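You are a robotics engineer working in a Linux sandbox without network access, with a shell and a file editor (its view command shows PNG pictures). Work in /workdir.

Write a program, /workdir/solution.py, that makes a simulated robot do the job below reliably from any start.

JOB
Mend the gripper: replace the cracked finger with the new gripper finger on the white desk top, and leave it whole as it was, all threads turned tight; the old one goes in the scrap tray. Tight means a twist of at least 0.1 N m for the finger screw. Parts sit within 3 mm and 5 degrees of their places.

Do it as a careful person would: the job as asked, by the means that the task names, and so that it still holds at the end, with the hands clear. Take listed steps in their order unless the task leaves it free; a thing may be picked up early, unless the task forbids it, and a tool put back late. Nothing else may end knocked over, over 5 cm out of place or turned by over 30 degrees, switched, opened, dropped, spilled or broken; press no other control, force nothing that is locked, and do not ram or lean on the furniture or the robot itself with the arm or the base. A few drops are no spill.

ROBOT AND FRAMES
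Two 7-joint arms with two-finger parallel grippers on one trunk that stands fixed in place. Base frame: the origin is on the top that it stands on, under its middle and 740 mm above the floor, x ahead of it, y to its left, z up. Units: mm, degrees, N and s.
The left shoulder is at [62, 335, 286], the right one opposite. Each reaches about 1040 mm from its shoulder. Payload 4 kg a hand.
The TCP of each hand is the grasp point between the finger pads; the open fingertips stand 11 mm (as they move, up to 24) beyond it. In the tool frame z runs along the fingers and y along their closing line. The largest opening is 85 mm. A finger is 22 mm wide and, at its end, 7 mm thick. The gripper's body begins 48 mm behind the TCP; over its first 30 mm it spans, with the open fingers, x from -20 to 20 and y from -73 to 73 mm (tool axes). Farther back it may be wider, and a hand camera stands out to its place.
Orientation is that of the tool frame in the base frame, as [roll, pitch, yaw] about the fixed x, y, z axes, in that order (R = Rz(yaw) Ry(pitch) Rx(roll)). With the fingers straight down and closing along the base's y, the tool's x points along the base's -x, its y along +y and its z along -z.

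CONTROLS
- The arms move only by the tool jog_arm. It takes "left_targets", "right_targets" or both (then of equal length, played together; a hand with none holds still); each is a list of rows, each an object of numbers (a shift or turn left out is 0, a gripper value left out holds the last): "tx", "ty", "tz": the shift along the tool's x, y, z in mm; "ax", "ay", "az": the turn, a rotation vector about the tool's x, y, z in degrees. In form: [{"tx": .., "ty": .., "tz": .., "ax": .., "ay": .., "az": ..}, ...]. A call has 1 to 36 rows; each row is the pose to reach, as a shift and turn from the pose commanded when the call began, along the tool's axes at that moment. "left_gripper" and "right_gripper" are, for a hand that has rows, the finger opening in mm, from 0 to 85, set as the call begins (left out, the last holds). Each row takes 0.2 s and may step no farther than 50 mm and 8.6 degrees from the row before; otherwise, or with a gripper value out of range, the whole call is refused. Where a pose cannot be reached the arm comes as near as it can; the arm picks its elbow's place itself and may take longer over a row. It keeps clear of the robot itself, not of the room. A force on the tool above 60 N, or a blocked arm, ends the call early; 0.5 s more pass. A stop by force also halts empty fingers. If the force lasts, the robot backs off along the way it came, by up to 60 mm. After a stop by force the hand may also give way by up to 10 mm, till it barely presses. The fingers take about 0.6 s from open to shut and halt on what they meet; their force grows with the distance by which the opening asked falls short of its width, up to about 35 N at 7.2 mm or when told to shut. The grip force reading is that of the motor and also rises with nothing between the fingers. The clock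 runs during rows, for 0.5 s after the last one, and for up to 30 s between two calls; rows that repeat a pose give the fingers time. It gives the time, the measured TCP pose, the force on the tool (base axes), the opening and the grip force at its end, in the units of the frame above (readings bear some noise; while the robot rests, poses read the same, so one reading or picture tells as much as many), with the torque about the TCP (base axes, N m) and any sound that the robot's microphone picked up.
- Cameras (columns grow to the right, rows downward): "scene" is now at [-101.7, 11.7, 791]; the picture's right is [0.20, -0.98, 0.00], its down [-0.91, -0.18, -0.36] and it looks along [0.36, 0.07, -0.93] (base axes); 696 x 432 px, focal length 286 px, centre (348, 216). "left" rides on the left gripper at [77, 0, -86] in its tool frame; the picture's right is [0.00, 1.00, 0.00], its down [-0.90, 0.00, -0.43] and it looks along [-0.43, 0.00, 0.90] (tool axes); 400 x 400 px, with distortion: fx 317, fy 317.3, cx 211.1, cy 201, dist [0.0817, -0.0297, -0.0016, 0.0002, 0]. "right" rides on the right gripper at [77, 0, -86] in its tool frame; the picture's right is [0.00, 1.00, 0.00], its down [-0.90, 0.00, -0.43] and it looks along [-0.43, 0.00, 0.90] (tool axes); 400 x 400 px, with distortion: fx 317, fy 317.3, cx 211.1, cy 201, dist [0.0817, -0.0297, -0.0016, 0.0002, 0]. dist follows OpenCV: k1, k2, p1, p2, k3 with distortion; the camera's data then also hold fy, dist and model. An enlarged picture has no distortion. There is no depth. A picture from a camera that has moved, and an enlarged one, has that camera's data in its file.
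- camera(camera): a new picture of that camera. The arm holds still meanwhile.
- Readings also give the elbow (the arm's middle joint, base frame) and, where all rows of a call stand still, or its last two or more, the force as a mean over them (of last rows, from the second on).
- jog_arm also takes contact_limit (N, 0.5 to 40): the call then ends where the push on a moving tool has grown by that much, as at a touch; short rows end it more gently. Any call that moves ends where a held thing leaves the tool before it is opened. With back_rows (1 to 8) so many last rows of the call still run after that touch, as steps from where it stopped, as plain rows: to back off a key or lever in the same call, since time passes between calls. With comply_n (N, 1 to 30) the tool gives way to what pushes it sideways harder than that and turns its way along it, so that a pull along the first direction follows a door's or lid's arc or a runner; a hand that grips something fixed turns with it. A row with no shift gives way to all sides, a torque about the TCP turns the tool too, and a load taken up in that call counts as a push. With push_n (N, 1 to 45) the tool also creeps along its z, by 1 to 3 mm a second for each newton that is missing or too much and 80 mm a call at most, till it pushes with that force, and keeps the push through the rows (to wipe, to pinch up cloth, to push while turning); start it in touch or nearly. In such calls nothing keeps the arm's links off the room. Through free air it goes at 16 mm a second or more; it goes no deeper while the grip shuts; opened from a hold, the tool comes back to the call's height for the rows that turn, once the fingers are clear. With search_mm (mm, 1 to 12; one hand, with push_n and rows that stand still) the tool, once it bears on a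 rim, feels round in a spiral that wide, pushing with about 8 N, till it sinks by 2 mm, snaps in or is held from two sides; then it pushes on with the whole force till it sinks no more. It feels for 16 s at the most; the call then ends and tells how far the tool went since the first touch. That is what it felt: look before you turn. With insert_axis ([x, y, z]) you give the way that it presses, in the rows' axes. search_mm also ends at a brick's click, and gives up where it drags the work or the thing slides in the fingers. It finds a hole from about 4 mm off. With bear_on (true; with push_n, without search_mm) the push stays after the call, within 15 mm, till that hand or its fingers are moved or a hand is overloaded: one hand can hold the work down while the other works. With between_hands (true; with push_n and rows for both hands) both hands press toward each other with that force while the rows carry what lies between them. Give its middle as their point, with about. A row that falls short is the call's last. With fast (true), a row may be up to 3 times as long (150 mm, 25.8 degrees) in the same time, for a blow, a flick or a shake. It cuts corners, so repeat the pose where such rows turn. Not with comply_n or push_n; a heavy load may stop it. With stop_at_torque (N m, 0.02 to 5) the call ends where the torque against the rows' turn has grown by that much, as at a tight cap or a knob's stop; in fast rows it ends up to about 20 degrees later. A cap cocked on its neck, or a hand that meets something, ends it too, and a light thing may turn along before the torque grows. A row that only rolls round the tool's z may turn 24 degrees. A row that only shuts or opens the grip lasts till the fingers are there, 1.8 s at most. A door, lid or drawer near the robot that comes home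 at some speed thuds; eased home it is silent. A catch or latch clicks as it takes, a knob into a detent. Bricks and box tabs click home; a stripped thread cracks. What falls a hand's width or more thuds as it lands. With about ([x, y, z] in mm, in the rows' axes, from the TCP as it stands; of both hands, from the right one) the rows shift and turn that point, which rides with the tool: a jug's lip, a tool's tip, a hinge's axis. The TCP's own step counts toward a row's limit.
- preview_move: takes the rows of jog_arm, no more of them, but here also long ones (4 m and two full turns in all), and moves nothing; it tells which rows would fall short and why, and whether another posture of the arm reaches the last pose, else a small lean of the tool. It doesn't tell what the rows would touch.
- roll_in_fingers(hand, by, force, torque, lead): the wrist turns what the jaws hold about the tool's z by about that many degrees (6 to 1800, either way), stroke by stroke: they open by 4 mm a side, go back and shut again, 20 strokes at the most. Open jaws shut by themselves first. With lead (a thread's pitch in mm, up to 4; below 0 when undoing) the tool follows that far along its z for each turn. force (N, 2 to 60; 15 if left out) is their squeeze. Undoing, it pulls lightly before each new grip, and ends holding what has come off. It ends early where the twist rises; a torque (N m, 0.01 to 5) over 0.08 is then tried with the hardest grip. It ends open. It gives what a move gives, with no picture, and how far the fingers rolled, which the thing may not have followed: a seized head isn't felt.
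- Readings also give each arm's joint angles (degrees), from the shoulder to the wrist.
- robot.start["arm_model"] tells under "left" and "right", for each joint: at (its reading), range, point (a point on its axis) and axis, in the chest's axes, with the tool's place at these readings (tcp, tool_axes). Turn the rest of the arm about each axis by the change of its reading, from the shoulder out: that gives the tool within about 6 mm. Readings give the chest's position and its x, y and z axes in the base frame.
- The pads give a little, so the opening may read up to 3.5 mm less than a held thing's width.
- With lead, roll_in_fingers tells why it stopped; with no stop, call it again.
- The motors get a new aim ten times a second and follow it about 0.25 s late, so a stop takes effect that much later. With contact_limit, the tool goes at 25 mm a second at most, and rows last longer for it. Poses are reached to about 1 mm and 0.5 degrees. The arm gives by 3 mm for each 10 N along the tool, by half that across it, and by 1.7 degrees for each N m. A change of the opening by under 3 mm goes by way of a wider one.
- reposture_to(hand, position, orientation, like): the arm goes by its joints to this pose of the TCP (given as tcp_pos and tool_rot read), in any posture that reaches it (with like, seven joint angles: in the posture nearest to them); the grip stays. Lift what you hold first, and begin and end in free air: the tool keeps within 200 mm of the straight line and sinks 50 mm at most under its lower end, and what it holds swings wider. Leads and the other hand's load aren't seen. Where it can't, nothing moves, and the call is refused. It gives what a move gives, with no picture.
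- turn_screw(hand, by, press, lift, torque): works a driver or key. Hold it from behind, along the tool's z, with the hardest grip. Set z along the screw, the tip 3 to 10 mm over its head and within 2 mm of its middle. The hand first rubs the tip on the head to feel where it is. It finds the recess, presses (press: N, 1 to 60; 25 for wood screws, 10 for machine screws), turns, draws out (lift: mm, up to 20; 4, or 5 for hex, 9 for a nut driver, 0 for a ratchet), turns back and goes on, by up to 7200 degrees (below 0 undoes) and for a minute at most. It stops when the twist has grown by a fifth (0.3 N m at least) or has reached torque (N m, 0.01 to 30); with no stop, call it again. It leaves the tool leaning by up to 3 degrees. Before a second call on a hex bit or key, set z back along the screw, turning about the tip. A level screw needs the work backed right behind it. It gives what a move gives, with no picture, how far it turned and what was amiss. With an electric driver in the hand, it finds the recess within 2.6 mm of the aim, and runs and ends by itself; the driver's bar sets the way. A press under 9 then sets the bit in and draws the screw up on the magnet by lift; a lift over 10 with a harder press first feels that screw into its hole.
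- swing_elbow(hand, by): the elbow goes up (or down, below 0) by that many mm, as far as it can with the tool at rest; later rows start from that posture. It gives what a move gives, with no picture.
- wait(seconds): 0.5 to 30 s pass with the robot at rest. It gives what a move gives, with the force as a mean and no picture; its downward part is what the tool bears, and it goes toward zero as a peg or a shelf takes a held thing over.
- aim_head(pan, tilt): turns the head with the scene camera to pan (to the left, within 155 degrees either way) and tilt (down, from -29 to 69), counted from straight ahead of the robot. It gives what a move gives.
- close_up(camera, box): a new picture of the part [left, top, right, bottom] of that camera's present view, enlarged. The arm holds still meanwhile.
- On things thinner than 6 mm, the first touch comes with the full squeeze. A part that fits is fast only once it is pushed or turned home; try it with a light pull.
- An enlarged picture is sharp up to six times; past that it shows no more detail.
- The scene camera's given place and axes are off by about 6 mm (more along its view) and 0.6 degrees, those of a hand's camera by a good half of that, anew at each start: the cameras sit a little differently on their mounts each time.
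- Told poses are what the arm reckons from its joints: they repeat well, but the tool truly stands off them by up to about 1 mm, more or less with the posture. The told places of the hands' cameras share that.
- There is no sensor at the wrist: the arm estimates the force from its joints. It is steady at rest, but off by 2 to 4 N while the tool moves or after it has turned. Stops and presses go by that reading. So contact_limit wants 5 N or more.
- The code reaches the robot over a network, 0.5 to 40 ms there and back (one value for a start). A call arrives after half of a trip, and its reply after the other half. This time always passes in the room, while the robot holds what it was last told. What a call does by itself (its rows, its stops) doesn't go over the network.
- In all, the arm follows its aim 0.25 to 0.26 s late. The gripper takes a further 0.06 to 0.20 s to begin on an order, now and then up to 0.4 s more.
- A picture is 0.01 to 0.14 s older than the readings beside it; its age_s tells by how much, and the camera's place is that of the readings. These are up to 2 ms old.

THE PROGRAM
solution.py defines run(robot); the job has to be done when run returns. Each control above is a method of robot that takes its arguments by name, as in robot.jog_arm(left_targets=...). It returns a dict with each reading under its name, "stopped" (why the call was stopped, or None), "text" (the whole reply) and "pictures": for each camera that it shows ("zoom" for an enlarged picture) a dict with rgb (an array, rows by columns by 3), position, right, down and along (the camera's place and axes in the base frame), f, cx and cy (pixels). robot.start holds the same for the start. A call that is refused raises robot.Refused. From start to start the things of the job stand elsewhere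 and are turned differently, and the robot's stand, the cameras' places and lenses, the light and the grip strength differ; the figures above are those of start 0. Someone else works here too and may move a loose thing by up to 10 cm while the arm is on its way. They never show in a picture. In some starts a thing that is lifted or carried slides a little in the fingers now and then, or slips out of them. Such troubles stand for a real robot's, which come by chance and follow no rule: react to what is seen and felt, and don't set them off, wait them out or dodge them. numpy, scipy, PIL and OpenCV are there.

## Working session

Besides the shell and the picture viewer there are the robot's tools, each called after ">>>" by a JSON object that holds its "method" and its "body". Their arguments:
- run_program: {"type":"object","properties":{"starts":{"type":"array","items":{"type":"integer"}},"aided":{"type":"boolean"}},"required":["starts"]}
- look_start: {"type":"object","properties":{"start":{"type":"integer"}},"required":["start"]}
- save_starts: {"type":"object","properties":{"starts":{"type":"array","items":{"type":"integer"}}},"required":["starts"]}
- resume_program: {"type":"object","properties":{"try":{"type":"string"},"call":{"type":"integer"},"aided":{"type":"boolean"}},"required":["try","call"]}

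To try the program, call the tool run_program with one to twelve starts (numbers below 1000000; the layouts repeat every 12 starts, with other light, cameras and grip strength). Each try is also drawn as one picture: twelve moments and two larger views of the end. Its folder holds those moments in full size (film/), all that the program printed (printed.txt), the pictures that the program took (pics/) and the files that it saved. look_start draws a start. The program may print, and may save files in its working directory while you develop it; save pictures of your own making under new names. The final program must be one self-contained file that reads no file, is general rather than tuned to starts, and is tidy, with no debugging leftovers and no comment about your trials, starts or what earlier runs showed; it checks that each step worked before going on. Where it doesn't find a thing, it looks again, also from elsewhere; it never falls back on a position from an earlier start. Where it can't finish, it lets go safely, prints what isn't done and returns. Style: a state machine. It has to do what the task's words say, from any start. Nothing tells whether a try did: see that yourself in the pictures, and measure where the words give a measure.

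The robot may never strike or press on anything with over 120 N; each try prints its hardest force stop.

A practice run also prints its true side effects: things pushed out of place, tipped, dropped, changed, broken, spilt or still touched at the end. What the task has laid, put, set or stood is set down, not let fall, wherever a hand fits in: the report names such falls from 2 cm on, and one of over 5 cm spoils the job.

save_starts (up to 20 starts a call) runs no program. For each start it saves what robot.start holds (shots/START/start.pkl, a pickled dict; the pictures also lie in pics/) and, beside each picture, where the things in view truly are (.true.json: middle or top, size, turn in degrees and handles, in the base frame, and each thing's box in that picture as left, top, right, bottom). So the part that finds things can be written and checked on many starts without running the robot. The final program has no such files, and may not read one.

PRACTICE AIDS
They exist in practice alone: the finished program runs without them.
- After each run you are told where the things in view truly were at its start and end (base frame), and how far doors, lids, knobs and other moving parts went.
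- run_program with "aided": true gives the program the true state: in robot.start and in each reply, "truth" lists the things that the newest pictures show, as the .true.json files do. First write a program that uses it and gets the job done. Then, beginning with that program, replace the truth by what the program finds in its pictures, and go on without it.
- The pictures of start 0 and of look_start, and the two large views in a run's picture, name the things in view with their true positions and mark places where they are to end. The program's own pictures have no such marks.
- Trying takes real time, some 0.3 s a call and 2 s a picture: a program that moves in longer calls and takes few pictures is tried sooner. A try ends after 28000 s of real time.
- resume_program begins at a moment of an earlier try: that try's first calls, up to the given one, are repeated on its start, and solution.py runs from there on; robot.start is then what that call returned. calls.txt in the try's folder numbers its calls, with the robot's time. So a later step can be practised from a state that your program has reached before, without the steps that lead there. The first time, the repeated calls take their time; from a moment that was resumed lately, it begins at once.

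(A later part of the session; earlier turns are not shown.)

```bash
cd /workdir; grep -n -v "^\s*$" runs/045_start48/log.txt | grep -v "STROKE\|IN " | cut -c1-220 | sed -n 1,200p
```

```text
1:== rise call 0 t 0 cpu 1
2:  1 jog_a t 0.9 l [458.7, 29.4, 430.1] [180.0, 0.0, -180.0] F [-0.8, 0.0, 0.1] op 85.2 0.0 q [32, 28, -10, 47, 5, 105, 140]   
3:  2 jog_a t 2.2 r [445.4, -309.2, 430.1] [180.0, 0.1, 180.0] F [-1.2, 0.3, -0.2] op 85.2 0.0 q [-45, 33, -93, 71, 34, 107, 143]   
4:  3 repos t 10.1 r [377.9, -291.0, 429.8] [180.0, 0.3, 6.8] F [-2.0, 0.0, 0.3] op 85.2 0.1 q [-6, 2, -13, 82, 0, 96, 0] like [7, 1, 0, 83, 0, 96, 0]  
5:  4 repos t 17.8 l [377.4, 291.2, 430.3] [179.9, 0.1, -7.2] F [-3.0, 0.0, 1.6] op 85.2 0.0 q [12, 1, 5, 83, 0, 96, 1] like [7, 1, 0, 83, 0, 96, 0]  
6:== survey call 4 t 18 cpu 1
7:  5 aim_head  t 19.2
8:  6 close_up scene t None
9:  7 close_up scene t None
10:  8 close_up scene t None
11:  9 close_up scene t None
12:  10 close_up scene t None
13:  11 close_up left t None
14:  12 close_up right t None
15:CAND seat [(0.96, '[111.2  86.1  74. ] yaw 91.0 tilt 0'), (0.44, '[ 137.5 -187.3   74. ] yaw -97.9 tilt 0')]
16:CAND tray [(0.98, '[  48.4 -156.7    0. ] yaw 39.5 tilt 0')]
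17:CAND new finger [(0.96, '[ 176.8 -102.     0. ] yaw 84.8 tilt 0'), (0.63, '[-83.  225.6  12. ] yaw 0.8 tilt 90'), (0.63, '[-130.8  185.8   12. ] yaw 176.6 tilt 90')]
18:CAND screwdriver [(1.0, '[298.3 193.8  17.7] yaw 177.0 tilt 3'), (0.7, '[198.  192.9  18. ] yaw 2.8 tilt 3')]
19:== calibrate call 12 t 19 cpu 2
20:  13 repos t 25.2 l [110.8, 94.7, 244.1] [179.8, 0.0, -8.9] F [-2.8, 0.8, 2.3] op 85.2 0.1 q [69, -5, -8, 123, -1, 61, -67] like [78, -5, 0, 124, 0, 61, -69]  
21:  14 close_up left t None
22:  15 repos t 26.6 l [108.3, 76.0, 203.7] [179.9, 0.1, -8.9] F [-2.7, 0.5, 3.2] op 85.2 0.1 q [70, 2, -9, 126, 0, 52, -70] like [78, -1, 0, 129, 0, 52, -69]  
23:  16 close_up left t None
24:  17 repos t 30.1 l [108.5, 75.8, 249.9] [179.8, -0.1, 40.8] F [-2.1, 1.3, 3.3] op 85.2 0.1 q [68, -2, -11, 120, 0, 62, -119] like [78, -5, 0, 123, 0, 63, -119]  
25:  18 close_up left t None
26:  19 repos t 35.6 l [108.7, 75.7, 174.0] [179.9, 0.1, 90.9] F [-1.3, 0.5, 4.6] op 85.2 0.2 q [-37, -21, -95, 128, -27, 53, -132] like [-28, -17, -91, 133, -22, 49, -139]  
27:  20 close_up left t None
28:  21 repos t 50.2 l [108.4, 76.3, 249.6] [179.9, 0.0, 141.1] F [0.6, 0.0, -0.3] op 85.2 0.1 q [68, -2, -11, 120, 0, 62, 141] like [78, -5, 0, 123, 0, 63, 141]  
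29:  22 close_up left t None
30:  23 repos t 53.8 l [108.6, 76.1, 203.9] [-180.0, 0.0, -168.9] F [0.3, 2.1, 2.3] op 85.2 0.1 q [67, 2, -13, 126, 1, 52, 89] like [78, -1, 0, 129, 0, 52, 91]  
31:  24 close_up left t None
32:CAL left [110.2  70.   74. ] yaw 90.3 tilt 0 [-1.86 -3.06  0.84 -0.38 -0.24 -0.01]
33:  25 repos t 59.2 l [299.9, 330.5, 430.2] [179.9, -0.1, 0.0] F [-2.6, -1.1, 1.8] op 85.2 0.0 q [2, -10, 2, 93, 0, 97, 0] like [0, -10, 0, 93, 0, 97, 0]  
34:  26 repos t 64.7 r [110.0, 78.9, 243.7] [179.7, 0.1, -9.5] F [-1.6, -0.7, 2.0] op 85.2 0.1 q [81, 18, -2, 97, 1, 65, -93] like [83, 18, 0, 97, 0, 65, -93]  
35:  27 close_up right t None
36:  28 repos t 66.0 r [110.7, 78.8, 203.9] [-179.9, 0.2, -9.0] F [-2.5, -0.4, 1.0] op 85.2 0.1 q [81, 20, -2, 102, 1, 58, -92] like [83, 20, 0, 102, 0, 58, -93]  
37:  29 close_up right t None
38:  30 repos t 69.5 r [110.7, 79.2, 250.2] [-179.8, -0.1, 40.9] F [-2.1, 0.5, 0.0] op 85.2 0.1 q [80, 17, -3, 97, 1, 66, -43] like [83, 17, 0, 97, 0, 66, -43]  
39:  31 close_up right t None
40:  32 repos t 72.9 r [110.4, 78.8, 173.9] [-180.0, 0.2, 91.1] F [-0.4, -0.3, 0.9] op 85.2 0.0 q [80, 23, -3, 104, 2, 53, 7] like [83, 23, 0, 105, 0, 53, 7]  
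41:  33 close_up right t None
42:  34 repos t 76.3 r [110.5, 79.1, 250.4] [179.9, 0.1, 141.0] F [-1.4, 0.1, -0.3] op 85.2 0.1 q [80, 17, -4, 97, 2, 66, 56] like [83, 17, 0, 97, 0, 66, 57]  
43:  35 close_up right t None
44:  36 repos t 79.8 r [110.0, 78.7, 203.6] [-179.9, 0.1, -169.0] F [-0.3, -0.8, 0.5] op 85.2 0.0 q [80, 20, -5, 102, 2, 58, 106] like [83, 20, 0, 102, 0, 58, 107]  
45:  37 close_up right t None
46:CAL right [108.9  68.1  74. ] yaw 90.1 tilt 0 [ 2.06  0.68 -1.81 -0.19  0.06 -0.11]
47:== pick_driver call 37 t 80 cpu 6
48:  38 repos t 87.2 r [377.2, -291.1, 429.4] [179.9, 0.1, 6.8] F [-1.5, 0.0, 0.1] op 85.2 0.1 q [13, 1, 6, 83, 0, 96, 0] like [7, 1, 0, 83, 0, 96, 0]  
49:  39 repos t 95.1 l [275.5, 194.6, 163.8] [-179.9, -24.2, 176.9] F [0.9, 0.2, 0.7] op 85.2 0.2 q [-12, 30, -48, 114, 10, 66, 141] like [-12, 28, -47, 115, 8, 66, 143]  
50:  40 jog_a t 96.2 l [275.5, 194.6, 163.8] [-179.9, -24.2, 176.9] F [1.1, 0.0, 1.2] op 46.4 0.1 q [-12, 30, -48, 114, 10, 66, 141]   
51:  41 close_up left t None
52:CAND screwdriver [(1.0, '[294.5 179.3  17.8] yaw 178.5 tilt 3'), (0.7, '[194.2 181.4  17.8] yaw -1.3 tilt 3')]
53:  42 jog_a t 97.1 l [240.8, 181.3, 95.2] [179.9, -24.0, 178.4] F [1.6, 0.3, 3.0] op 46.4 0.1 q [-5, 36, -43, 124, 13, 50, 134]   
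54:  43 close_up left t None
55:CAND screwdriver [(1.0, '[294.1 179.4  17.7] yaw 178.5 tilt 3'), (0.7, '[196.1 180.9  18. ] yaw -0.8 tilt 3')]
56:  44 jog_a t 98.1 l [224.2, 181.4, 58.1] [-180.0, -24.0, 178.4] F [3.2, 1.8, -0.1] op 46.4 0.1 q [-1, 40, -40, 128, 17, 42, 131]   
57:  45 jog_a t 101.0 l [210.2, 181.2, 26.4] [-180.0, -24.0, 178.4] F [-1.4, 0.0, 3.6] op 46.4 0.0 q [3, 44, -36, 131, 21, 34, 127]   
58:PRESS short -0.34
59:  46 jog_a t 102.2 l [210.2, 181.2, 26.4] [-180.0, -24.0, 178.4] F [-1.6, -1.0, 3.2] op 27.5 41.2 q [3, 44, -36, 131, 21, 34, 127]   
60:  47 jog_a t 103.7 l [210.2, 181.6, 116.8] [-180.0, -24.0, 178.4] F [-2.7, -1.9, -0.1] op 27.5 41.0 q [-6, 31, -47, 127, 10, 50, 134]   
61:== pass_driver call 47 t 104 cpu 7
62:MEET 3.865439302227093 0.23629234224611742 [182.33  19.3  254.37] [-0.38  0.66 -0.64]
63:  48 repos t 109.0 l [182.3, 19.1, 254.5] [160.4, 14.8, 131.3] F [-2.2, -2.4, -1.7] op 27.5 40.9 q [89, 8, -2, 114, 27, 64, 122] like [91, 8, 0, 114, 27, 64, 122]  
64:  49 jog_a t 110.1 r [377.6, -290.8, 429.5] [179.9, 0.1, 6.9] F [-2.3, -0.6, 0.7] op 55.9 0.0 q [13, 1, 6, 83, 0, 96, 0]   
65:  50 repos t 113.3 r [238.9, -68.0, 325.5] [-153.5, 43.8, -24.0] F [0.4, -0.9, -1.4] op 55.9 0.0 q [14, 6, 4, 119, -47, 81, -26] like [11, 6, 0, 119, -47, 81, -27]  
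66:  51 jog_a t 114.0 r [227.5, -48.2, 306.4] [-153.6, 43.9, -23.9] F [0.1, -0.1, -1.2] op 55.9 0.1 q [16, 7, 2, 122, -50, 76, -26]   
67:  52 jog_a t 117.9 r [208.1, -14.6, 274.0] [-153.5, 43.8, -24.0] F [-0.6, 0.1, 1.2] op 55.9 0.1 q [17, 10, -6, 126, -55, 66, -24]   
68:PRESS short -0.21
69:  53 jog_a t 121.1 r [203.0, -4.7, 263.6] [-153.5, 43.8, -24.0] F [0.4, -0.3, 0.0] op 55.9 0.0 q [18, 11, -7, 127, -57, 63, -23]  STOP stopped in row 14 (right hand): the force on the tool changed by as much as was as
70:  54 jog_a t 122.2 r [203.0, -5.0, 265.4] [-153.5, 43.8, -24.1] F [1.8, -2.5, 0.6] op 33.2 41.2 q [18, 11, -7, 127, -57, 63, -23]   
71:  55 jog_a t 123.2 l [182.0, 20.9, 253.0] [160.4, 14.5, 131.5] F [-3.4, -1.4, 0.1] op 46.1 0.1 q [89, 8, -2, 114, 27, 64, 122]   
72:  56 jog_a t 124.0 l [153.2, 18.7, 316.7] [160.4, 14.6, 131.4] F [-2.2, -1.9, 1.7] op 46.1 0.1 q [91, 4, -5, 106, 25, 77, 123]   
73:== undo_screws call 56 t 124 cpu 8
74:  57 repos t 127.8 l [293.1, 170.3, 449.4] [-177.2, 12.4, -110.0] F [-3.3, -1.1, 2.7] op 46.1 0.1 q [49, -3, 2, 84, 13, 101, 65] like [48, -3, 0, 84, 13, 101, 65]  
75:  58 repos t 131.8 l [300.1, 329.6, 429.6] [-180.0, 0.0, -0.1] F [-4.5, -1.7, 3.0] op 46.1 0.0 q [0, -10, 0, 93, 0, 97, 0] like [0, -10, 0, 93, 0, 97, 0]  
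76:  59 repos t 134.6 r [136.0, 13.6, 436.7] [-156.4, 16.4, 37.5] F [-0.4, -0.3, -1.7] op 33.2 41.4 q [51, 7, -3, 82, -27, 99, -22] like [54, 7, 0, 82, -28, 98, -22]  
77:  60 repos t 136.9 r [108.7, 77.3, 320.0] [-179.9, 0.0, 90.2] F [-1.6, -0.7, -0.3] op 33.2 40.8 q [81, 14, -3, 88, 1, 78, 7] like [83, 14, 0, 88, 0, 78, 7]  
78:  61 jog_a t 137.8 r [199.1, 77.3, 320.2] [-179.7, 0.0, 90.1] F [-1.6, 0.5, 0.3] op 33.2 40.8 q [71, 17, 0, 84, 0, 79, 19]   
79:  62 close_up right t None
80:  63 jog_a t 139.5 r [18.7, 122.0, 319.7] [-179.8, 0.0, 90.1] F [-0.1, 0.3, 0.3] op 33.2 41.0 q [91, 20, -5, 79, 2, 80, -6]   
81:  64 close_up right t None
82:  65 jog_a t 141.2 r [199.0, 32.2, 320.0] [-179.9, 0.0, 90.1] F [-0.1, -0.2, 0.0] op 33.2 40.4 q [69, 11, 0, 92, 0, 77, 21]   
83:  66 close_up right t None
84:  67 jog_a t 142.5 r [101.6, 77.1, 319.8] [-179.9, -0.4, 90.2] F [0.0, -0.4, -0.2] op 33.2 40.5 q [82, 14, -3, 88, 0, 78, 6]   
85:  68 jog_a t 143.4 r [101.7, 77.3, 252.0] [-179.9, -0.4, 90.1] F [-1.2, -0.1, 0.2] op 33.2 40.2 q [81, 17, -4, 97, 1, 66, 5]   
86:  69 jog_a t 146.0 r [101.6, 77.1, 239.2] [-179.9, -0.4, 90.1] F [0.4, 0.3, 0.0] op 33.2 41.2 q [81, 18, -4, 99, 1, 64, 5]  STOP stopped in row 10 (right hand): the force on the tool changed by as much as was asked; t
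87:  70 jog_a t 146.7 r [101.6, 77.2, 239.2] [-179.9, -0.3, 90.1] F [0.0, -0.7, 4.6] op 33.2 40.8 q [81, 18, -4, 99, 1, 64, 5]   
88:PRESS short 2.50
89:  71 jog_a t 147.4 r [101.6, 77.2, 269.1] [-179.9, -0.4, 90.1] F [-0.4, 0.3, -0.9] op 33.2 40.7 q [81, 16, -4, 95, 1, 69, 5]   
90:TIP [ -1.37   0.16 157.2 ] azimuth 90.1237693670553
91:  72 jog_a t 148.1 r [101.7, 76.9, 270.8] [-179.9, -0.4, 90.1] F [-0.3, 0.3, -1.0] op 33.2 40.3 q [81, 16, -4, 95, 1, 69, 5]   
92:  73 jog_a t 148.8 r [109.4, 88.4, 275.0] [-179.9, -0.4, 90.1] F [0.1, -0.2, -0.2] op 33.2 40.3 q [80, 17, -4, 92, 1, 70, 6]   
93:  74 close_up right t None
94:AIM 0 [-0.12  0.29  0.  ]
95:  75 jog_a t 151.3 r [108.4, 87.6, 245.5] [179.9, -0.5, 41.2] F [-0.3, -0.3, -0.1] op 33.2 40.9 q [87, 18, 4, 96, -1, 65, -41]   
96:  76 jog_a t 152.2 r [108.8, 89.1, 240.9] [179.9, -0.3, 41.2] F [-0.7, -1.3, 6.2] op 33.2 40.7 q [86, 19, 4, 96, -1, 65, -41]   
98:  77 jog_a t 155.1 r [109.4, 88.4, 240.4] [-179.9, -0.5, 138.9] F [0.6, -0.2, 7.3] op 33.2 41.0 q [72, 20, -14, 96, 5, 65, 51]   
100:  78 jog_a t 158.5 r [108.8, 87.8, 245.7] [-179.8, -0.6, 41.4] F [-0.1, -0.1, -0.4] op 33.2 41.2 q [87, 18, 5, 96, -2, 65, -40]   
101:  79 jog_a t 159.4 r [109.2, 88.3, 240.3] [-179.9, -0.6, 41.3] F [-0.6, -1.6, 4.9] op 33.2 41.5 q [87, 18, 5, 97, -1, 64, -40]   
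103:  80 jog_a t 162.3 r [108.4, 88.3, 240.5] [179.8, -0.3, 139.2] F [1.2, 0.5, 3.7] op 33.2 40.6 q [72, 20, -15, 96, 5, 64, 51]   
105:  81 jog_a t 165.6 r [109.1, 88.5, 246.6] [-179.9, -0.4, 41.4] F [-0.4, -0.9, -0.4] op 33.2 40.5 q [87, 18, 5, 96, -1, 66, -40]   
106:  82 jog_a t 166.5 r [109.2, 89.0, 241.4] [-180.0, -0.3, 41.3] F [0.1, -0.9, 7.0] op 33.2 40.9 q [87, 19, 5, 96, -1, 65, -40]   
108:  83 jog_a t 169.4 r [109.0, 88.6, 240.9] [-179.9, -0.6, 139.0] F [0.6, -0.7, 6.1] op 32.8 40.5 q [72, 20, -15, 96, 5, 65, 51]   
110:  84 jog_a t 172.7 r [109.4, 88.8, 246.7] [-179.9, -0.4, 41.0] F [-0.5, 0.2, 1.0] op 32.8 40.7 q [87, 18, 4, 96, -1, 65, -41]   
111:  85 jog_a t 173.6 r [109.5, 89.1, 241.7] [-180.0, -0.3, 41.2] F [-0.7, -0.5, 7.0] op 32.8 41.3 q [86, 19, 4, 96, -1, 65, -41]   
113:  86 jog_a t 176.5 r [108.7, 88.8, 241.1] [-179.9, -0.4, 138.9] F [-0.1, -0.7, 5.4] op 32.8 40.5 q [72, 20, -15, 96, 5, 65, 51]   
115:  87 jog_a t 179.8 r [109.0, 88.9, 247.2] [-179.8, -0.4, 41.3] F [-0.9, -0.3, -0.8] op 32.8 40.6 q [85, 18, 2, 96, 0, 66, -41]   
116:  88 jog_a t 180.7 r [110.1, 89.0, 241.7] [-179.9, -0.3, 41.4] F [-0.9, -0.9, 7.2] op 32.8 40.2 q [84, 19, 2, 96, 0, 65, -41]   
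118:  89 jog_a t 183.7 r [108.7, 88.4, 241.2] [-180.0, -0.7, 139.0] F [0.0, 0.5, 3.5] op 32.8 40.7 q [70, 20, -18, 96, 6, 65, 50]   
120:  90 jog_a t 187.0 r [110.1, 89.1, 246.2] [179.9, -0.8, 41.1] F [-1.0, 0.4, -0.2] op 32.8 40.2 q [84, 18, 1, 96, 0, 65, -42]   
121:  91 jog_a t 187.9 r [108.8, 88.9, 242.0] [-180.0, -0.7, 41.3] F [0.0, 0.1, 6.4] op 32.8 40.8 q [86, 18, 3, 97, 0, 64, -41]   
123:  92 jog_a t 190.8 r [108.6, 88.4, 241.6] [179.9, -0.6, 139.3] F [-0.2, -0.6, 5.3] op 32.8 40.6 q [70, 20, -17, 96, 6, 65, 50]   
125:  93 jog_a t 194.1 r [109.8, 89.1, 246.9] [-179.9, -0.4, 41.3] F [0.2, 0.4, 0.9] op 32.8 41.1 q [85, 18, 3, 96, -1, 65, -41]   
126:  94 jog_a t 195.0 r [109.8, 89.4, 242.5] [-180.0, -0.3, 41.5] F [-0.8, -1.7, 7.4] op 32.8 40.8 q [85, 19, 3, 96, -1, 65, -41]   
128:  95 jog_a t 197.9 r [108.7, 88.6, 241.9] [180.0, -0.6, 139.1] F [0.3, -1.1, 3.8] op 32.8 41.0 q [70, 20, -17, 96, 6, 65, 50]   
130:  96 jog_a t 201.2 r [109.6, 89.3, 247.1] [179.9, -0.4, 41.1] F [0.6, -0.3, -1.3] op 32.8 40.3 q [84, 18, 0, 96, 0, 66, -42]   
131:  97 jog_a t 202.1 r [109.5, 89.8, 242.3] [179.9, -0.4, 41.2] F [0.6, -0.8, 2.6] op 32.8 41.0 q [84, 19, 0, 96, 0, 65, -42]   
133:  98 jog_a t 205.0 r [108.5, 88.8, 242.0] [-179.9, -0.4, 139.3] F [0.3, -0.9, 3.6] op 32.8 40.6 q [69, 20, -19, 96, 7, 65, 49]   
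135:  99 jog_a t 209.1 r [110.5, 89.4, 247.7] [179.9, -0.5, 41.2] F [-0.3, -0.4, -0.4] op 32.8 40.6 q [84, 18, 0, 96, 0, 66, -42]   
136:  100 jog_a t 210.0 r [109.8, 89.7, 242.9] [179.9, -0.3, 41.3] F [-0.9, -2.5, 7.2] op 32.8 40.9 q [84, 19, 0, 96, 0, 65, -42]   
138:  101 jog_a t 213.0 r [109.3, 88.7, 242.3] [-179.8, -0.8, 139.2] F [0.0, -0.4, 5.7] op 32.8 40.4 q [68, 20, -19, 96, 6, 65, 50]   
140:  102 jog_a t 216.3 r [110.5, 88.9, 247.7] [180.0, -0.4, 41.2] F [-0.5, -0.9, -1.2] op 32.8 40.7 q [84, 18, 0, 96, 0, 66, -42]   
141:  103 jog_a t 217.2 r [110.2, 89.8, 243.1] [180.0, -0.3, 41.4] F [-0.4, -1.1, 5.5] op 32.8 41.0 q [83, 19, 0, 96, 0, 65, -42]   
143:  104 jog_a t 220.1 r [108.9, 89.2, 242.4] [-179.7, -0.6, 139.3] F [-0.4, 0.4, 6.3] op 32.8 40.8 q [69, 20, -19, 95, 6, 65, 50]   
145:  105 jog_a t 223.4 r [111.1, 89.1, 247.4] [-179.8, -0.5, 41.5] F [-0.2, -0.6, 0.6] op 32.8 41.1 q [84, 18, 1, 96, 0, 66, -41]   
146:  106 jog_a t 224.3 r [109.9, 89.1, 243.2] [-179.9, -0.3, 41.4] F [-0.8, -2.9, 8.9] op 32.8 41.0 q [84, 19, 1, 96, 0, 65, -42]   
148:  107 jog_a t 227.2 r [108.7, 89.1, 242.9] [-179.9, -0.5, 139.0] F [-0.1, 0.1, 5.4] op 32.8 40.3 q [69, 20, -19, 96, 7, 65, 49]   
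150:  108 jog_a t 231.3 r [110.6, 88.9, 248.2] [179.9, -0.6, 41.3] F [-0.1, 0.0, -0.9] op 32.8 40.6 q [84, 18, 0, 96, 0, 66, -42]   
151:  109 jog_a t 232.2 r [108.8, 89.6, 243.7] [179.8, -0.5, 41.3] F [-0.7, -1.2, 5.6] op 32.8 41.5 q [84, 19, 0, 96, 0, 65, -42]   
153:  110 jog_a t 235.1 r [108.8, 88.3, 242.9] [180.0, -0.6, 139.0] F [0.9, -0.7, 4.0] op 32.8 40.9 q [68, 20, -20, 96, 7, 65, 49]   
155:  111 jog_a t 238.4 r [109.7, 89.3, 248.0] [-180.0, -0.4, 41.2] F [-0.2, -1.2, 0.4] op 32.8 40.3 q [82, 18, -2, 95, 1, 66, -43]   
156:  112 jog_a t 239.4 r [109.8, 89.5, 242.9] [179.9, -0.3, 41.3] F [-1.9, -1.9, 4.9] op 32.8 40.9 q [82, 19, -2, 96, 1, 65, -43]   
158:  113 jog_a t 242.4 r [108.9, 88.8, 243.3] [-179.9, -0.6, 139.1] F [0.2, -1.1, 6.0] op 32.8 41.0 q [67, 20, -22, 96, 8, 65, 49]   
160:  114 jog_a t 245.7 r [109.9, 89.1, 248.3] [180.0, -0.5, 41.4] F [-0.2, -0.4, -0.3] op 32.8 40.6 q [82, 18, -2, 96, 1, 66, -42]   
161:  115 jog_a t 246.6 r [109.7, 89.5, 244.2] [180.0, -0.4, 41.4] F [-0.1, -1.6, 6.1] op 32.8 41.5 q [82, 19, -2, 96, 1, 65, -43]   
163:  116 jog_a t 249.5 r [108.9, 88.7, 243.4] [-179.9, -0.6, 139.1] F [-0.1, 0.5, 4.2] op 32.8 41.0 q [67, 20, -21, 96, 7, 65, 49]   
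165:  117 jog_a t 252.8 r [109.6, 89.6, 248.9] [179.9, -0.6, 41.3] F [-0.5, -0.3, -1.4] op 32.8 41.1 q [83, 18, -1, 95, 1, 66, -43]   
166:  118 jog_a t 253.7 r [109.7, 89.4, 244.0] [179.9, -0.5, 41.2] F [0.1, -0.5, 5.2] op 32.8 40.5 q [82, 19, -1, 96, 1, 65, -43]   
168:  119 jog_a t 256.6 r [108.7, 88.4, 243.8] [180.0, -0.7, 139.1] F [-0.2, 0.4, 5.7] op 32.8 40.6 q [67, 20, -21, 96, 7, 65, 49]   
170:  120 jog_a t 259.9 r [110.1, 89.1, 250.0] [179.9, -0.6, 41.2] F [0.2, 0.7, -0.5] op 32.8 40.8 q [81, 18, -3, 95, 2, 66, -44]   
171:  121 jog_a t 260.8 r [109.7, 89.9, 244.5] [179.9, -0.5, 41.3] F [-1.1, -1.6, 6.3] op 32.8 41.4 q [81, 19, -3, 96, 2, 65, -43]   
173:  122 jog_a t 263.7 r [108.8, 89.0, 243.9] [-179.9, -0.6, 139.1] F [-0.4, -0.6, 3.2] op 32.8 40.6 q [67, 20, -21, 95, 7, 66, 49]   
175:  123 jog_a t 267.1 r [110.2, 89.5, 249.8] [179.9, -0.6, 41.0] F [0.0, 0.5, -1.0] op 32.8 40.7 q [81, 18, -3, 95, 2, 66, -44]   
176:  124 jog_a t 268.0 r [110.0, 89.8, 244.8] [179.9, -0.3, 41.1] F [-0.8, -0.7, 6.0] op 32.8 40.4 q [81, 19, -3, 96, 2, 65, -44]   
178:  125 jog_a t 270.9 r [109.2, 88.6, 244.0] [-179.9, -0.8, 139.0] F [-0.4, -0.4, 6.1] op 32.8 40.4 q [66, 20, -23, 96, 8, 66, 48]   
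180:  126 jog_a t 274.3 r [110.9, 89.1, 249.7] [-180.0, -0.5, 41.0] F [-0.7, 0.5, -0.6] op 32.8 40.9 q [81, 18, -3, 95, 1, 66, -43]   
181:  127 jog_a t 275.2 r [109.7, 89.5, 245.2] [179.9, -0.4, 41.1] F [-0.9, -1.1, 5.5] op 32.8 40.7 q [81, 19, -3, 96, 1, 65, -43]   
183:  128 jog_a t 278.1 r [108.8, 88.3, 244.5] [180.0, -0.8, 139.1] F [-0.2, -0.4, 5.4] op 32.8 40.8 q [66, 20, -22, 96, 8, 65, 48]   
185:  129 jog_a t 281.4 r [110.3, 89.1, 250.0] [-179.9, -0.6, 41.1] F [-0.4, -0.9, -0.4] op 32.8 40.8 q [80, 18, -4, 95, 2, 66, -44]   
186:  130 jog_a t 282.3 r [110.0, 89.0, 245.3] [-179.9, -0.5, 41.3] F [-0.7, -1.9, 6.0] op 32.8 40.5 q [80, 19, -4, 96, 2, 65, -44]   
188:  131 jog_a t 285.3 r [108.9, 88.9, 244.5] [180.0, -0.5, 139.3] F [0.2, 0.1, 4.1] op 32.8 40.6 q [65, 20, -24, 95, 9, 66, 48]   
190:  132 jog_a t 288.6 r [110.7, 88.9, 250.1] [180.0, -0.4, 40.9] F [-0.7, -0.7, -1.0] op 32.8 40.7 q [80, 18, -4, 95, 2, 66, -44]   
191:  133 jog_a t 289.5 r [109.9, 89.8, 244.5] [180.0, -0.4, 41.1] F [0.0, -1.0, 4.7] op 32.8 40.7 q [80, 19, -4, 96, 2, 65, -44]   
193:  134 jog_a t 292.5 r [109.0, 89.1, 244.4] [-179.9, -0.5, 139.2] F [0.0, -0.3, 4.1] op 32.8 40.9 q [66, 20, -23, 95, 8, 66, 48]   
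195:  135 jog_a t 295.8 r [110.6, 89.1, 250.2] [179.9, -0.8, 41.4] F [-0.9, -0.6, -0.5] op 32.8 40.6 q [80, 18, -5, 95, 2, 66, -44]   
196:  136 jog_a t 296.8 r [108.9, 89.5, 244.3] [-180.0, -0.5, 41.2] F [-0.2, -1.4, 5.1] op 32.8 40.9 q [80, 19, -5, 96, 2, 65, -44]   
198:  137 jog_a t 299.6 r [108.6, 88.5, 244.6] [179.9, -0.6, 139.1] F [0.6, 0.2, 5.9] op 32.8 40.7 q [65, 20, -25, 96, 9, 66, 47]   
200:  138 jog_a t 303.0 r [110.1, 89.6, 249.9] [180.0, -0.6, 41.4] F [0.3, 0.0, -0.4] op 32.8 41.0 q [81, 18, -4, 95, 2, 66, -43]   
201:  139 jog_a t 303.9 r [109.0, 89.3, 244.6] [179.9, -0.5, 40.9] F [0.2, -1.0, 4.5] op 32.8 40.6 q [81, 19, -4, 96, 2, 65, -44]   
203:  140 jog_a t 306.9 r [108.9, 89.0, 244.6] [-179.9, -0.5, 139.2] F [-1.0, 0.8, 3.8] op 32.8 40.9 q [64, 21, -25, 95, 9, 66, 47]   
205:  141 jog_a t 307.6 r [109.8, 88.6, 274.4] [-179.8, -0.5, 139.1] F [-0.1, 0.3, -1.8] op 32.8 40.9 q [64, 19, -26, 91, 8, 71, 48]   
206:  142 jog_a t 308.3 r [109.6, 88.9, 274.1] [-179.8, -0.5, 139.1] F [0.2, 0.5, -1.7] op 32.8 40.9 q [64, 19, -26, 91, 8, 71, 48]   
207:  143 jog_a t 310.0 r [109.5, 66.5, 274.7] [-179.9, -0.5, 90.4] F [-0.4, 0.5, -0.9] op 32.8 40.5 q [69, 15, -18, 96, 5, 69, 3]   
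208:  144 close_up right t None
209:AIM 1 [0.06 0.07 0.  ]
210:  145 jog_a t 312.6 r [110.2, 67.4, 245.7] [-180.0, -0.5, 41.1] F [-0.1, -0.1, -0.2] op 32.8 40.8 q [78, 16, -7, 100, 2, 64, -44]   
211:  146 jog_a t 313.5 r [109.6, 67.5, 240.7] [179.9, -0.4, 41.2] F [-1.0, -1.3, 7.4] op 32.8 40.9 q [78, 16, -7, 100, 2, 64, -44]   
213:  147 jog_a t 316.4 r [108.7, 67.0, 240.3] [-179.9, -0.5, 139.1] F [-0.7, -0.5, 6.9] op 32.8 40.5 q [63, 18, -25, 100, 8, 64, 48]   
215:  148 jog_a t 319.7 r [110.3, 67.2, 246.2] [-180.0, -0.6, 41.3] F [0.2, -0.3, -0.9] op 32.8 40.6 q [77, 16, -8, 100, 3, 64, -44]   
216:  149 jog_a t 320.6 r [109.3, 67.2, 240.0] [179.9, -0.6, 41.4] F [0.5, -1.3, 4.7] op 32.8 41.1 q [77, 16, -8, 100, 3, 63, -45]   
218:  150 jog_a t 323.5 r [109.0, 66.9, 240.3] [-179.9, -0.5, 139.4] F [-0.3, -1.0, 6.1] op 32.8 40.6 q [62, 18, -26, 100, 8, 64, 48]   
220:  151 jog_a t 326.8 r [110.4, 67.3, 245.6] [180.0, -0.5, 41.0] F [-0.3, -0.7, -0.2] op 32.8 41.3 q [76, 16, -9, 100, 3, 64, -45]   
221:  152 jog_a t 327.7 r [110.0, 67.4, 240.4] [-180.0, -0.5, 41.2] F [-2.1, -2.5, 5.9] op 32.8 41.0 q [76, 17, -9, 100, 3, 63, -45]   
223:  153 jog_a t 330.6 r [109.0, 66.5, 240.6] [-179.9, -0.7, 139.1] F [-0.4, -0.6, 5.3] op 32.8 40.8 q [61, 18, -28, 100, 9, 64, 48]   
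225:  154 jog_a t 334.0 r [110.7, 67.2, 246.2] [179.9, -0.5, 41.2] F [-0.6, -0.8, -0.6] op 32.8 40.8 q [77, 16, -7, 99, 3, 64, -44]   
226:  155 jog_a t 334.9 r [109.8, 67.6, 241.8] [179.9, -0.4, 41.3] F [-0.7, -1.7, 7.2] op 32.8 40.9 q [77, 16, -8, 100, 3, 64, -44]   
228:  156 jog_a t 337.8 r [109.1, 67.1, 240.9] [-179.9, -0.7, 139.2] F [-0.8, -0.5, 6.9] op 32.8 41.3 q [61, 19, -28, 100, 9, 64, 47]   
230:  157 jog_a t 341.1 r [110.5, 67.8, 246.1] [179.9, -0.5, 41.1] F [-0.3, -1.6, 0.0] op 32.8 40.5 q [76, 16, -8, 99, 3, 64, -45]   
231:  158 jog_a t 342.0 r [109.6, 67.2, 241.7] [179.9, -0.5, 41.2] F [-0.2, -2.2, 6.3] op 32.8 40.8 q [76, 16, -8, 100, 3, 64, -45]   
233:  159 jog_a t 344.9 r [108.8, 66.4, 241.1] [179.9, -0.8, 139.3] F [-0.4, -0.9, 7.2] op 32.8 41.1 q [62, 18, -27, 100, 8, 64, 48]   
235:  160 jog_a t 348.2 r [110.1, 66.7, 246.5] [-179.8, -0.6, 41.3] F [-0.2, -0.4, 0.2] op 32.8 40.3 q [76, 16, -10, 100, 3, 64, -45]   
236:  161 jog_a t 349.1 r [110.1, 67.6, 241.8] [180.0, -0.4, 41.3] F [-0.6, -1.2, 8.2] op 32.8 40.9 q [75, 17, -10, 100, 3, 64, -45]   
238:  162 jog_a t 352.1 r [108.3, 67.1, 241.2] [-179.9, -0.4, 139.1] F [-0.2, -0.8, 6.3] op 32.8 40.9 q [61, 19, -28, 99, 9, 64, 47]   
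240:  163 jog_a t 355.4 r [110.6, 67.2, 246.2] [-179.9, -0.5, 41.2] F [-0.6, -0.3, -0.5] op 32.8 41.0 q [75, 16, -10, 99, 4, 64, -45]   
241:  164 jog_a t 356.3 r [110.1, 67.5, 242.1] [180.0, -0.4, 41.3] F [-0.6, -1.0, 8.4] op 32.8 40.7 q [75, 17, -10, 100, 4, 64, -45]   
243:  165 jog_a t 359.2 r [109.5, 66.6, 241.4] [-179.9, -0.8, 139.1] F [-0.4, -0.3, 5.9] op 32.8 41.1 q [60, 19, -29, 100, 9, 64, 47]   
245:  166 jog_a t 362.6 r [110.8, 67.4, 246.4] [179.9, -0.6, 41.3] F [0.2, -0.6, 0.2] op 32.8 40.7 q [74, 16, -11, 99, 4, 64, -45]   
246:  167 jog_a t 363.5 r [109.8, 67.7, 242.5] [179.9, -0.6, 41.4] F [0.0, -0.8, 8.9] op 32.8 40.5 q [74, 17, -11, 100, 4, 64, -46]   
248:  168 jog_a t 366.4 r [108.5, 67.4, 241.8] [-179.9, -0.5, 139.3] F [-2.3, 0.4, 6.1] op 32.8 40.6 q [60, 19, -29, 99, 10, 64, 47]   
250:  169 jog_a t 369.7 r [110.3, 67.7, 247.4] [180.0, -0.5, 41.2] F [-0.6, -0.5, -0.6] op 32.8 41.0 q [74, 16, -11, 99, 4, 64, -46]   
251:  170 jog_a t 370.6 r [110.1, 67.4, 242.7] [180.0, -0.4, 41.4] F [-0.7, -0.7, 7.4] op 32.8 40.5 q [74, 17, -11, 100, 4, 64, -45]   
253:  171 jog_a t 373.5 r [109.5, 67.2, 242.1] [-179.7, -0.8, 139.2] F [1.0, -0.2, 6.5] op 32.8 40.6 q [60, 19, -30, 99, 9, 64, 47]   
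255:  172 jog_a t 376.8 r [110.0, 67.7, 247.5] [-180.0, -0.6, 41.2] F [-1.6, -1.4, -0.1] op 32.8 40.9 q [74, 16, -12, 99, 4, 64, -46]   
256:  173 jog_a t 377.7 r [110.2, 67.1, 243.0] [-179.9, -0.5, 41.3] F [-0.7, -0.8, 6.1] op 32.8 40.9 q [74, 17, -12, 100, 4, 64, -45]   
258:  174 jog_a t 380.6 r [109.1, 67.3, 242.4] [-179.7, -0.6, 139.1] F [-0.2, 0.4, 5.2] op 32.8 40.4 q [60, 19, -30, 99, 10, 64, 47]   
260:  175 jog_a t 383.9 r [110.8, 67.6, 247.4] [-179.9, -0.6, 41.3] F [-0.6, 0.5, 0.7] op 32.8 40.7 q [73, 16, -12, 99, 4, 64, -46]   
261:  176 jog_a t 384.8 r [109.8, 67.0, 243.0] [-179.9, -0.6, 41.5] F [0.2, -0.8, 8.0] op 32.8 40.9 q [73, 16, -12, 100, 4, 64, -46]   
263:  177 jog_a t 387.7 r [109.7, 66.9, 242.4] [-179.7, -0.8, 139.1] F [-0.5, 0.0, 6.9] op 32.8 40.3 q [59, 19, -31, 99, 10, 64, 46]   
265:  178 jog_a t 391.0 r [110.2, 67.7, 247.5] [-179.8, -0.6, 41.3] F [-0.1, 0.3, -0.7] op 32.8 40.9 q [73, 16, -13, 99, 4, 64, -46]   
266:  179 jog_a t 391.9 r [110.2, 66.9, 243.1] [-179.8, -0.5, 41.5] F [0.4, -1.2, 7.4] op 32.8 41.1 q [73, 16, -13, 100, 4, 64, -46]   
```

```bash
cd /workdir; awk '/== take_old_finger/{f=1} f' runs/045_start48/log.txt | cut -c1-170 | sed -n 1,75p
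```

```text
== take_old_finger call 211 t 467 cpu 9
  212 repos t 470.3 r [345.8, -195.7, 459.0] [175.9, 3.7, 53.6] F [0.5, 1.0, -0.9] op 32.5 40.7 q [25, 2, -5, 77, 6, 103, 25] like [30, 2, 0, 77, 5, 103, 25]  
  213 repos t 473.6 r [224.3, -424.4, 469.7] [179.8, -0.1, -29.9] F [1.0, 0.8, -0.4] op 32.5 40.7 q [-28, -16, 1, 89, 0, 106, 0] like [-30, -15, 0, 89, 0, 106, 0]  
  214 repos t 477.8 l [108.6, 43.4, 279.0] [180.0, -0.1, -89.9] F [-3.5, -0.4, 3.0] op 46.1 0.1 q [8, 6, -76, 111, 6, 68, 4] like [-7, 7, -94, 112, 7, 69, 0]  
  215 jog_a t 478.7 l [108.6, 43.3, 279.0] [180.0, -0.1, -89.9] F [-3.2, -0.3, 2.1] op 38.1 0.0 q [8, 6, -76, 111, 6, 68, 4]   
  216 close_up left t None
CAND old finger [(0.96, '[110.1  69.6  74. ] yaw 90.6 tilt 0')]
  217 jog_a t 480.1 l [110.3, 44.2, 218.8] [179.9, 0.3, -89.4] F [-4.7, -2.0, 3.3] op 38.1 0.1 q [20, 14, -69, 118, 15, 58, -8]   
  218 close_up left t None
CAND old finger [(0.98, '[109.9  69.4  74. ] yaw 90.1 tilt 0')]
  219 jog_a t 481.7 l [109.5, 44.3, 177.4] [179.9, 0.2, -89.8] F [-4.4, -0.8, 4.3] op 38.1 0.1 q [28, 19, -63, 123, 22, 50, -15]   
  220 jog_a t 482.6 l [109.8, 44.2, 148.2] [179.9, 0.2, -89.9] F [-4.1, -0.9, 4.2] op 38.1 0.1 q [34, 22, -59, 126, 27, 45, -20]   
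  221 jog_a t 483.5 l [109.7, 44.1, 149.3] [179.9, 0.2, -89.9] F [-5.8, -1.5, 4.2] op 21.9 40.9 q [33, 22, -59, 126, 26, 45, -20]   
  222 jog_a t 485.0 l [110.1, 44.1, 163.1] [179.9, 0.2, -89.8] F [1.7, 1.4, -2.8] op 21.9 41.4 q [31, 20, -61, 125, 24, 48, -17]   
PRESS short -0.10
  223 jog_a t 486.3 l [109.7, 44.3, 228.8] [179.9, 0.1, -89.9] F [2.1, -0.3, -2.3] op 21.9 40.8 q [18, 13, -71, 117, 14, 59, -6]   
== scrap_old_finger call 223 t 486 cpu 11
  224 repos t 490.6 l [162.3, -78.7, 308.9] [180.0, 0.0, -30.1] F [1.3, 1.7, -2.5] op 21.9 40.6 q [74, 16, -2, 87, 1, 77, -46] like [76, 16, 0, 87, 0, 77, -46]  
  225 close_up left t None
CAND tray []
  226 repos t 494.4 l [377.5, 291.6, 430.4] [-179.7, -0.2, -6.9] F [0.8, 0.5, -2.0] op 21.9 40.6 q [18, 1, 11, 83, 0, 96, 0] like [7, 1, 0, 83, 0, 96, 0]  
  227 repos t 498.4 l [155.1, 494.8, 469.5] [-179.9, 0.0, 59.9] F [0.8, -0.4, -2.1] op 21.9 40.3 q [-57, -15, 2, 89, 1, 106, -1] like [-60, -15, 0, 89, 0, 106, 0]  
  228 close_up scene t None
  229 close_up scene t None
  230 close_up scene t None
  231 close_up scene t None
  232 close_up scene t None
CAND tray [(0.94, '[  48.5 -156.4    0. ] yaw 39.5 tilt 0')]
  233 repos t 502.8 l [342.7, 273.5, 478.0] [-179.9, -0.3, 30.0] F [-0.5, 1.3, -1.3] op 21.9 40.4 q [4, -2, -7, 77, 0, 105, -41] like [12, -2, 0, 77, 0, 105, -41]  
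  234 repos t 506.9 l [108.5, -31.6, 308.7] [-179.9, 0.0, 0.1] F [1.2, -0.5, 0.1] op 21.9 41.0 q [79, 9, -4, 97, 1, 75, -83] like [82, 8, 0, 97, 0, 75, -82]  
  235 close_up left t None
CAND tray []
  236 repos t 510.8 l [343.6, 274.8, 478.2] [-179.6, -0.2, 29.9] F [0.7, -0.9, -1.3] op 21.9 41.0 q [15, -2, 4, 77, 1, 105, -41] like [12, -2, 0, 77, 0, 105, -42]  
  237 repos t 514.6 l [155.3, 494.7, 470.1] [-180.0, 0.0, 60.2] F [1.7, 0.0, -2.6] op 21.9 40.8 q [-58, -16, 2, 89, 0, 106, -1] like [-60, -15, 0, 89, 0, 106, 0]  
  238 close_up scene t None
  239 close_up scene t None
  240 close_up scene t None
  241 close_up scene t None
  242 close_up scene t None
CAND tray [(0.9, '[  48.5 -156.5    0. ] yaw 39.2 tilt 0')]
  243 repos t 519.0 l [343.1, 273.3, 478.7] [-180.0, -0.2, 29.9] F [0.2, 0.2, -1.5] op 21.9 40.5 q [6, -2, -4, 77, 0, 105, -41] like [12, -2, 0, 77, 0, 105, -42]  
  244 repos t 522.8 l [108.5, -30.9, 308.6] [180.0, 0.1, -0.2] F [0.3, 1.5, -1.0] op 21.9 40.7 q [79, 8, -3, 97, 0, 74, -82] like [82, 8, 0, 97, 0, 75, -82]  
  245 close_up left t None
CAND tray []
  246 repos t 526.6 l [343.6, 274.7, 478.1] [-179.6, -0.1, 30.1] F [1.8, 1.8, -2.9] op 21.9 41.0 q [14, -2, 3, 77, 0, 105, -41] like [11, -2, 0, 77, 0, 105, -41]  
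  247 repos t 530.4 l [155.0, 494.1, 470.1] [-179.8, 0.2, 59.9] F [3.4, -0.4, -2.8] op 21.9 40.0 q [-58, -15, 2, 89, 1, 106, -1] like [-60, -15, 0, 89, 0, 106, 0]  
  248 close_up scene t None
  249 close_up scene t None
  250 close_up scene t None
  251 close_up scene t None
  252 close_up scene t None
CAND tray [(0.86, '[  48.5 -156.4    0. ] yaw 39.4 tilt 0')]
  253 repos t 534.9 l [343.2, 273.1, 478.2] [-180.0, -0.2, 29.9] F [2.2, 1.9, -1.2] op 21.9 40.8 q [6, -2, -5, 77, 0, 105, -41] like [12, -2, 0, 77, 0, 105, -41]  
  254 repos t 538.7 l [108.5, -30.9, 308.9] [-179.9, -0.2, 0.0] F [0.0, 2.2, -0.5] op 21.9 40.8 q [80, 8, -3, 97, 1, 75, -83] like [82, 8, 0, 97, 0, 75, -82]  
  255 close_up left t None
CAND tray []
  256 repos t 542.5 l [343.5, 274.6, 478.0] [-179.7, -0.5, 30.0] F [-0.8, -0.6, -3.2] op 21.9 40.7 q [11, -2, 0, 77, 1, 105, -41] like [12, -2, 0, 77, 0, 105, -41]  
  257 repos t 546.3 l [154.4, 494.8, 469.9] [-179.8, 0.1, 60.1] F [1.0, 1.7, -1.6] op 21.9 40.9 q [-58, -15, 2, 89, 1, 106, -1] like [-60, -15, 0, 89, 0, 106, 0]  
  258 close_up scene t None
  259 close_up scene t None
  260 close_up scene t None
  261 close_up scene t None
  262 close_up scene t None
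CAND tray [(0.82, '[  48.5 -156.5    0. ] yaw 39.2 tilt 0')]
  263 close_up left t None
CAND tray []
  264 close_up right t None
CAND tray []
CAND tray [(0.82, '[  48.5 -156.5    0. ] yaw 39.2 tilt 0')]
  265 repos t 552.6 r [48.7, -157.0, 480.6] [-180.0, 0.1, 0.1] F [0.5, 0.3, -0.5] op 32.5 40.6 q [88, -17, -3, 88, -1, 109, -91] like [94, -17, 0, 88, 0, 109, -94]  
  266 close_up right t None
CAND tray [(0.83, '[  43.1 -176.5    0. ] yaw 39.4 tilt 0')]
  267 repos t 553.5 r [48.9, -156.9, 480.5] [-180.0, 0.1, 0.1] F [0.2, 0.4, -0.3] op 32.5 40.8 q [88, -17, -3, 88, -1, 109, -91] like [94, -17, 0, 88, 0, 109, -94]  
  268 close_up right t None
CAND tray [(0.83, '[  43.  -176.4    0. ] yaw 39.2 tilt 0')]
```

```bash
cd /workdir; cat dev/data.py dev/spy.py dev/snap.py; cat dev/dbg.py dev/rec.py
```

```text
import pickle,glob,cv2,numpy as np
LAYOUTS=[((110,69,90),(174,-121,86),(191,181,179),(248,50,54),(44,-176,39)),
((190,-69,-90),(44,112,-66),(209,-229,-33),(91,-64,-70),(213,232,-92)),
((190,-269,-90),(116,-109,-176),(189,-438,-2),(82,-191,-54),(246,14,-85)),
((190,-269,-90),(309,-158,-145),(110,-446,-23),(76,-143,-81),(211,25,62)),
((190,-169,-90),(113,12,-32),(261,-330,-7),(13,-127,-108),(238,148,-106)),
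((190,-69,-90),(79,186,-1),(239,-158,26),(69,-147,-59),(242,201,-80)),
((190,-169,-90),(126,57,-124),(226,-271,-25),(19,-166,-121),(253,94,113)),
((140,-119,-90),(83,78,-1),(91,-221,4),(12,-115,-110),(208,186,-101)),
((410,169,90),(530,-202,33),(408,358,-173),(564,54,64),(370,-132,91)),
((190,-69,-90),(98,194,15),(210,-186,-13),(91,98,-104),(243,173,-105)),
((110,69,90),(193,-88,64),(233,220,-148),(266,-21,93),(41,-184,-178)),
((110,69,90),(222,-95,-131),(226,225,161),(244,67,103),(53,-170,95))]   # cracked, new, driver, holder, tray
def load(run):
    out=[]
    with open(f'/workdir/runs/{run}/rec.pkl','rb') as f:
        while True:
            try: p=pickle.load(f)
            except EOFError: break
            p['rgb']=np.ascontiguousarray(cv2.imdecode(np.frombuffer(p.pop('png'),np.uint8),1)[...,::-1]); p['run']=run; p['layout']=int(run.split('start')[1])%12; out.append(p)
    return out
def runs(pat='03[56]_*'): return sorted((r.split('/')[-2] for r in glob.glob(f'/workdir/runs/{pat}/rec.pkl')),key=lambda r:(int(r.split('start')[1])%12,r))
def sheet(ims,cols,out='/workdir/pics/m.png',scale=1,labels=None):
    ims=[np.ascontiguousarray(i) if i.ndim==3 else np.dstack([i]*3) for i in ims]
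    if scale!=1: ims=[cv2.resize(i,None,fx=scale,fy=scale,interpolation=cv2.INTER_AREA if scale<1 else cv2.INTER_CUBIC) for i in ims]
    h=max(i.shape[0] for i in ims); w=max(i.shape[1] for i in ims); W=np.zeros((h*((len(ims)+cols-1)//cols),w*cols,3),np.uint8)
    for k,i in enumerate(ims):
        i=i.copy()
        if labels: cv2.putText(i,str(labels[k]),(2,12),0,.4,(0,255,255))
        W[k//cols*h:k//cols*h+i.shape[0],k%cols*w:k%cols*w+i.shape[1]]=i
    cv2.imwrite(out,W[...,::-1])

# ---- logs of inner results (development only)
def _spy(cls,name,show):
    f=getattr(cls,name)
    def g(self,*a,**k):
        r=f(self,*a,**k)
        try: show(self,r,*a,**k)
        except Exception as e: log('spy',name,repr(e))
        return r
    setattr(cls,name,g)
def _pp(p): return '%s yaw %.1f tilt %.0f'%(p[:3,3].round(1),heading(p[:3,0]),np.degrees(np.arccos(np.clip(p[2,2],-1,1))))
_spy(Bench,'candidates',lambda s,r,thing,view: log('CAND',thing,[(round(float(a),2),_pp(b)) for a,b in r[:3]]))
_spy(Bench,'calibrate',lambda s,r,h: print('CAL',h.name,_pp(s.seats[h]) if h in s.seats else None,np.r_[difference(np.eye(4),s.eyes[h].correction)]))
_spy(Screwdriver,'measure',lambda s,r: print('TIP',s.tip,'azimuth',s.azimuth))
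_spy(Screwdriver,'aim_at',lambda s,r,i: print('AIM',i,apply(inverse(s.bench.seats[s.hand]),s.place)-HOLES[i]))
_spy(Screwdriver,'stroke',lambda s,r,i,*a,**k: log('STROKE h %.2f'%s.heights[i],'stop',r,'swing %.0f'%wrap(heading(s.hand.pose[:3,0])-s.azimuth),'torque',s.hand.reading('wrist_torque'),'tip',s.tip,'place',apply(inverse(s.bench.seats[s.hand]),s.place)-HOLES[i],'room %.0f'%s.hand.elbow_room(s.hand.joints)))
_spy(Screwdriver,'set_in',lambda s,r,*a: log('IN',s.tip_offset(s.hand.pose),'aim',s.tip_offset(s.hand.aim)))
_spy(Screwdriver,'meeting',lambda s,r,*a: log('MEET',r[0].cost,r[1].cost,r[0].poses[1][:3,3],r[1].poses[1][:3,2]))
_spy(Hand,'press',lambda s,r,*a: log('PRESS short %.2f'%r))

# ---- snapshots for resume_program (development only)
import pickle,io,base64,zlib,traceback,time as _time
class _P(pickle.Pickler):
    def persistent_id(s,o):
        if o is s.robot: return 'robot'
        if isinstance(o,type) and globals().get(o.__name__) is o and o.__module__==Hand.__module__: return o.__name__
class _U(pickle.Unpickler):
    def persistent_load(s,k): return s.robot if k=='robot' else globals()[k]
def _snap(job):
    L=job.bench.link; L.readings.pop('pictures',None); f=io.BytesIO(); p=_P(f); p.robot=L.robot; p.dump(job)
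    open('snap_%04d_%s.pkl'%(getattr(L,'n',0),job.state),'wb').write(f.getvalue())
def _wrap(name):
    f=getattr(Job,name)
    def g(self):
        L=self.bench.link
        if self.state==name:
            print('== %s call %d t %.0f cpu %.0f'%(name,getattr(L,'n',0),L.readings['time_s'],_time.process_time())); L.tag=name; _snap(self)
            if name in STOP_AT: return 'done'
        return f(self)
    setattr(Job,name,g)
STOP_AT=(); RESUME=None; PATCH=None
for _n,_f in list(vars(Job).items()):
    if callable(_f) and getattr(_f,'__code__',None) and _f.__code__.co_argcount==1 and _n not in('run','decide','finished','steps','next_step') and not _n.startswith('_'): _wrap(_n)
def run(robot):
    if RESUME:
        u=_U(io.BytesIO(zlib.decompress(base64.b64decode(RESUME)))); u.robot=robot; job=u.load(); job.bench.link.readings.update(robot.start); upgrade(job)
    else: job=Job(robot)
    if PATCH: PATCH(job)
    try: job.run()
    except Exception: print(traceback.format_exc()[-900:])
    print('end call',job.bench.link.n,'t',job.bench.link.readings['time_s'])
def upgrade(job):
    b=job.bench
    if not hasattr(b,'misses'):
        b.misses=[]; b.room.middle=apply(b.places['seat'],BOXES['seat'][0][0])
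        for h in b.hands:
            side=np.sign(h.arm.shoulder[1])
            h.parkings+=[level((*h.arm.shoulder[:2],430),side*o)@downward((r,0,0),0) for o,r in((30,190),(60,190))]

# ---- development only
np.set_printoptions(precision=2,suppress=True,linewidth=190)
_call=Link.call
_print=print
def log(*a):
    with open('log.txt','a') as f: _print(*a,file=f)
def print(*a): log(*a); _print(*a)
def _logged(self,control,**k):
    self.n=getattr(self,'n',0)+1
    try: o=_call(self,control,**k)
    except Trouble as t:
        self.n-=1; print('   REFUSED',control,t); raise
    h=k.get('hand') or ('left' if 'left_targets' in k else 'right' if 'right_targets' in k else None)
    if control=='preview_move': log(self.n,control,o['text'][:300]); return o
    if h and h+'_tcp_pos' in o:
        extra=[l for l in o['text'].split('\n') if not any(l.startswith(p) for p in('left_','right_','time_s','chest','head pan','truth','left joints','right joints','stopped in'))]
        log(' ',self.n,control[:5],'t',o['time_s'],h[0],o[h+'_tcp_pos'],o[h+'_tool_rot'],'F',o[h+'_wrist_force'],'op',o[h+'_opening'],o[h+'_grasp_force'],'q',[round(x) for x in o[h+'_joint angles']],('like '+str([round(x) for x in k['like']])) if 'like' in k else '','STOP '+o['stopped'][:110] if o['stopped'] else '',extra or '')
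    else: log(' ',self.n,control,k.get('camera',''),'t',o.get('time_s'))
    return o
Link.call=_logged
def truth(link,name): return [t for t in link.readings.get('truth',[]) if name in t['name']]

# ---- recording of pictures with the truth (development only)
import pickle
_rec=[]
_call2=Link.call
def _recorded(self,control,**k):
    o=_call2(self,control,**k)
    if control in('close_up','camera'):
        key='zoom' if control=='close_up' else k['camera']; p=dict(o['pictures'][key])
        p['png']=cv2.imencode('.png',p.pop('rgb')[...,::-1])[1].tobytes()
        p.update(tag=getattr(self,'tag',''),camera=k['camera'],control=control,truth=o.get('truth'),n=getattr(self,'n',0),
                 readings={a:b for a,b in self.readings.items() if a.startswith(('left_','right_','time'))})
        with open('rec.pkl','ab') as f: pickle.dump(p,f)
    return o
Link.call=_recorded
```

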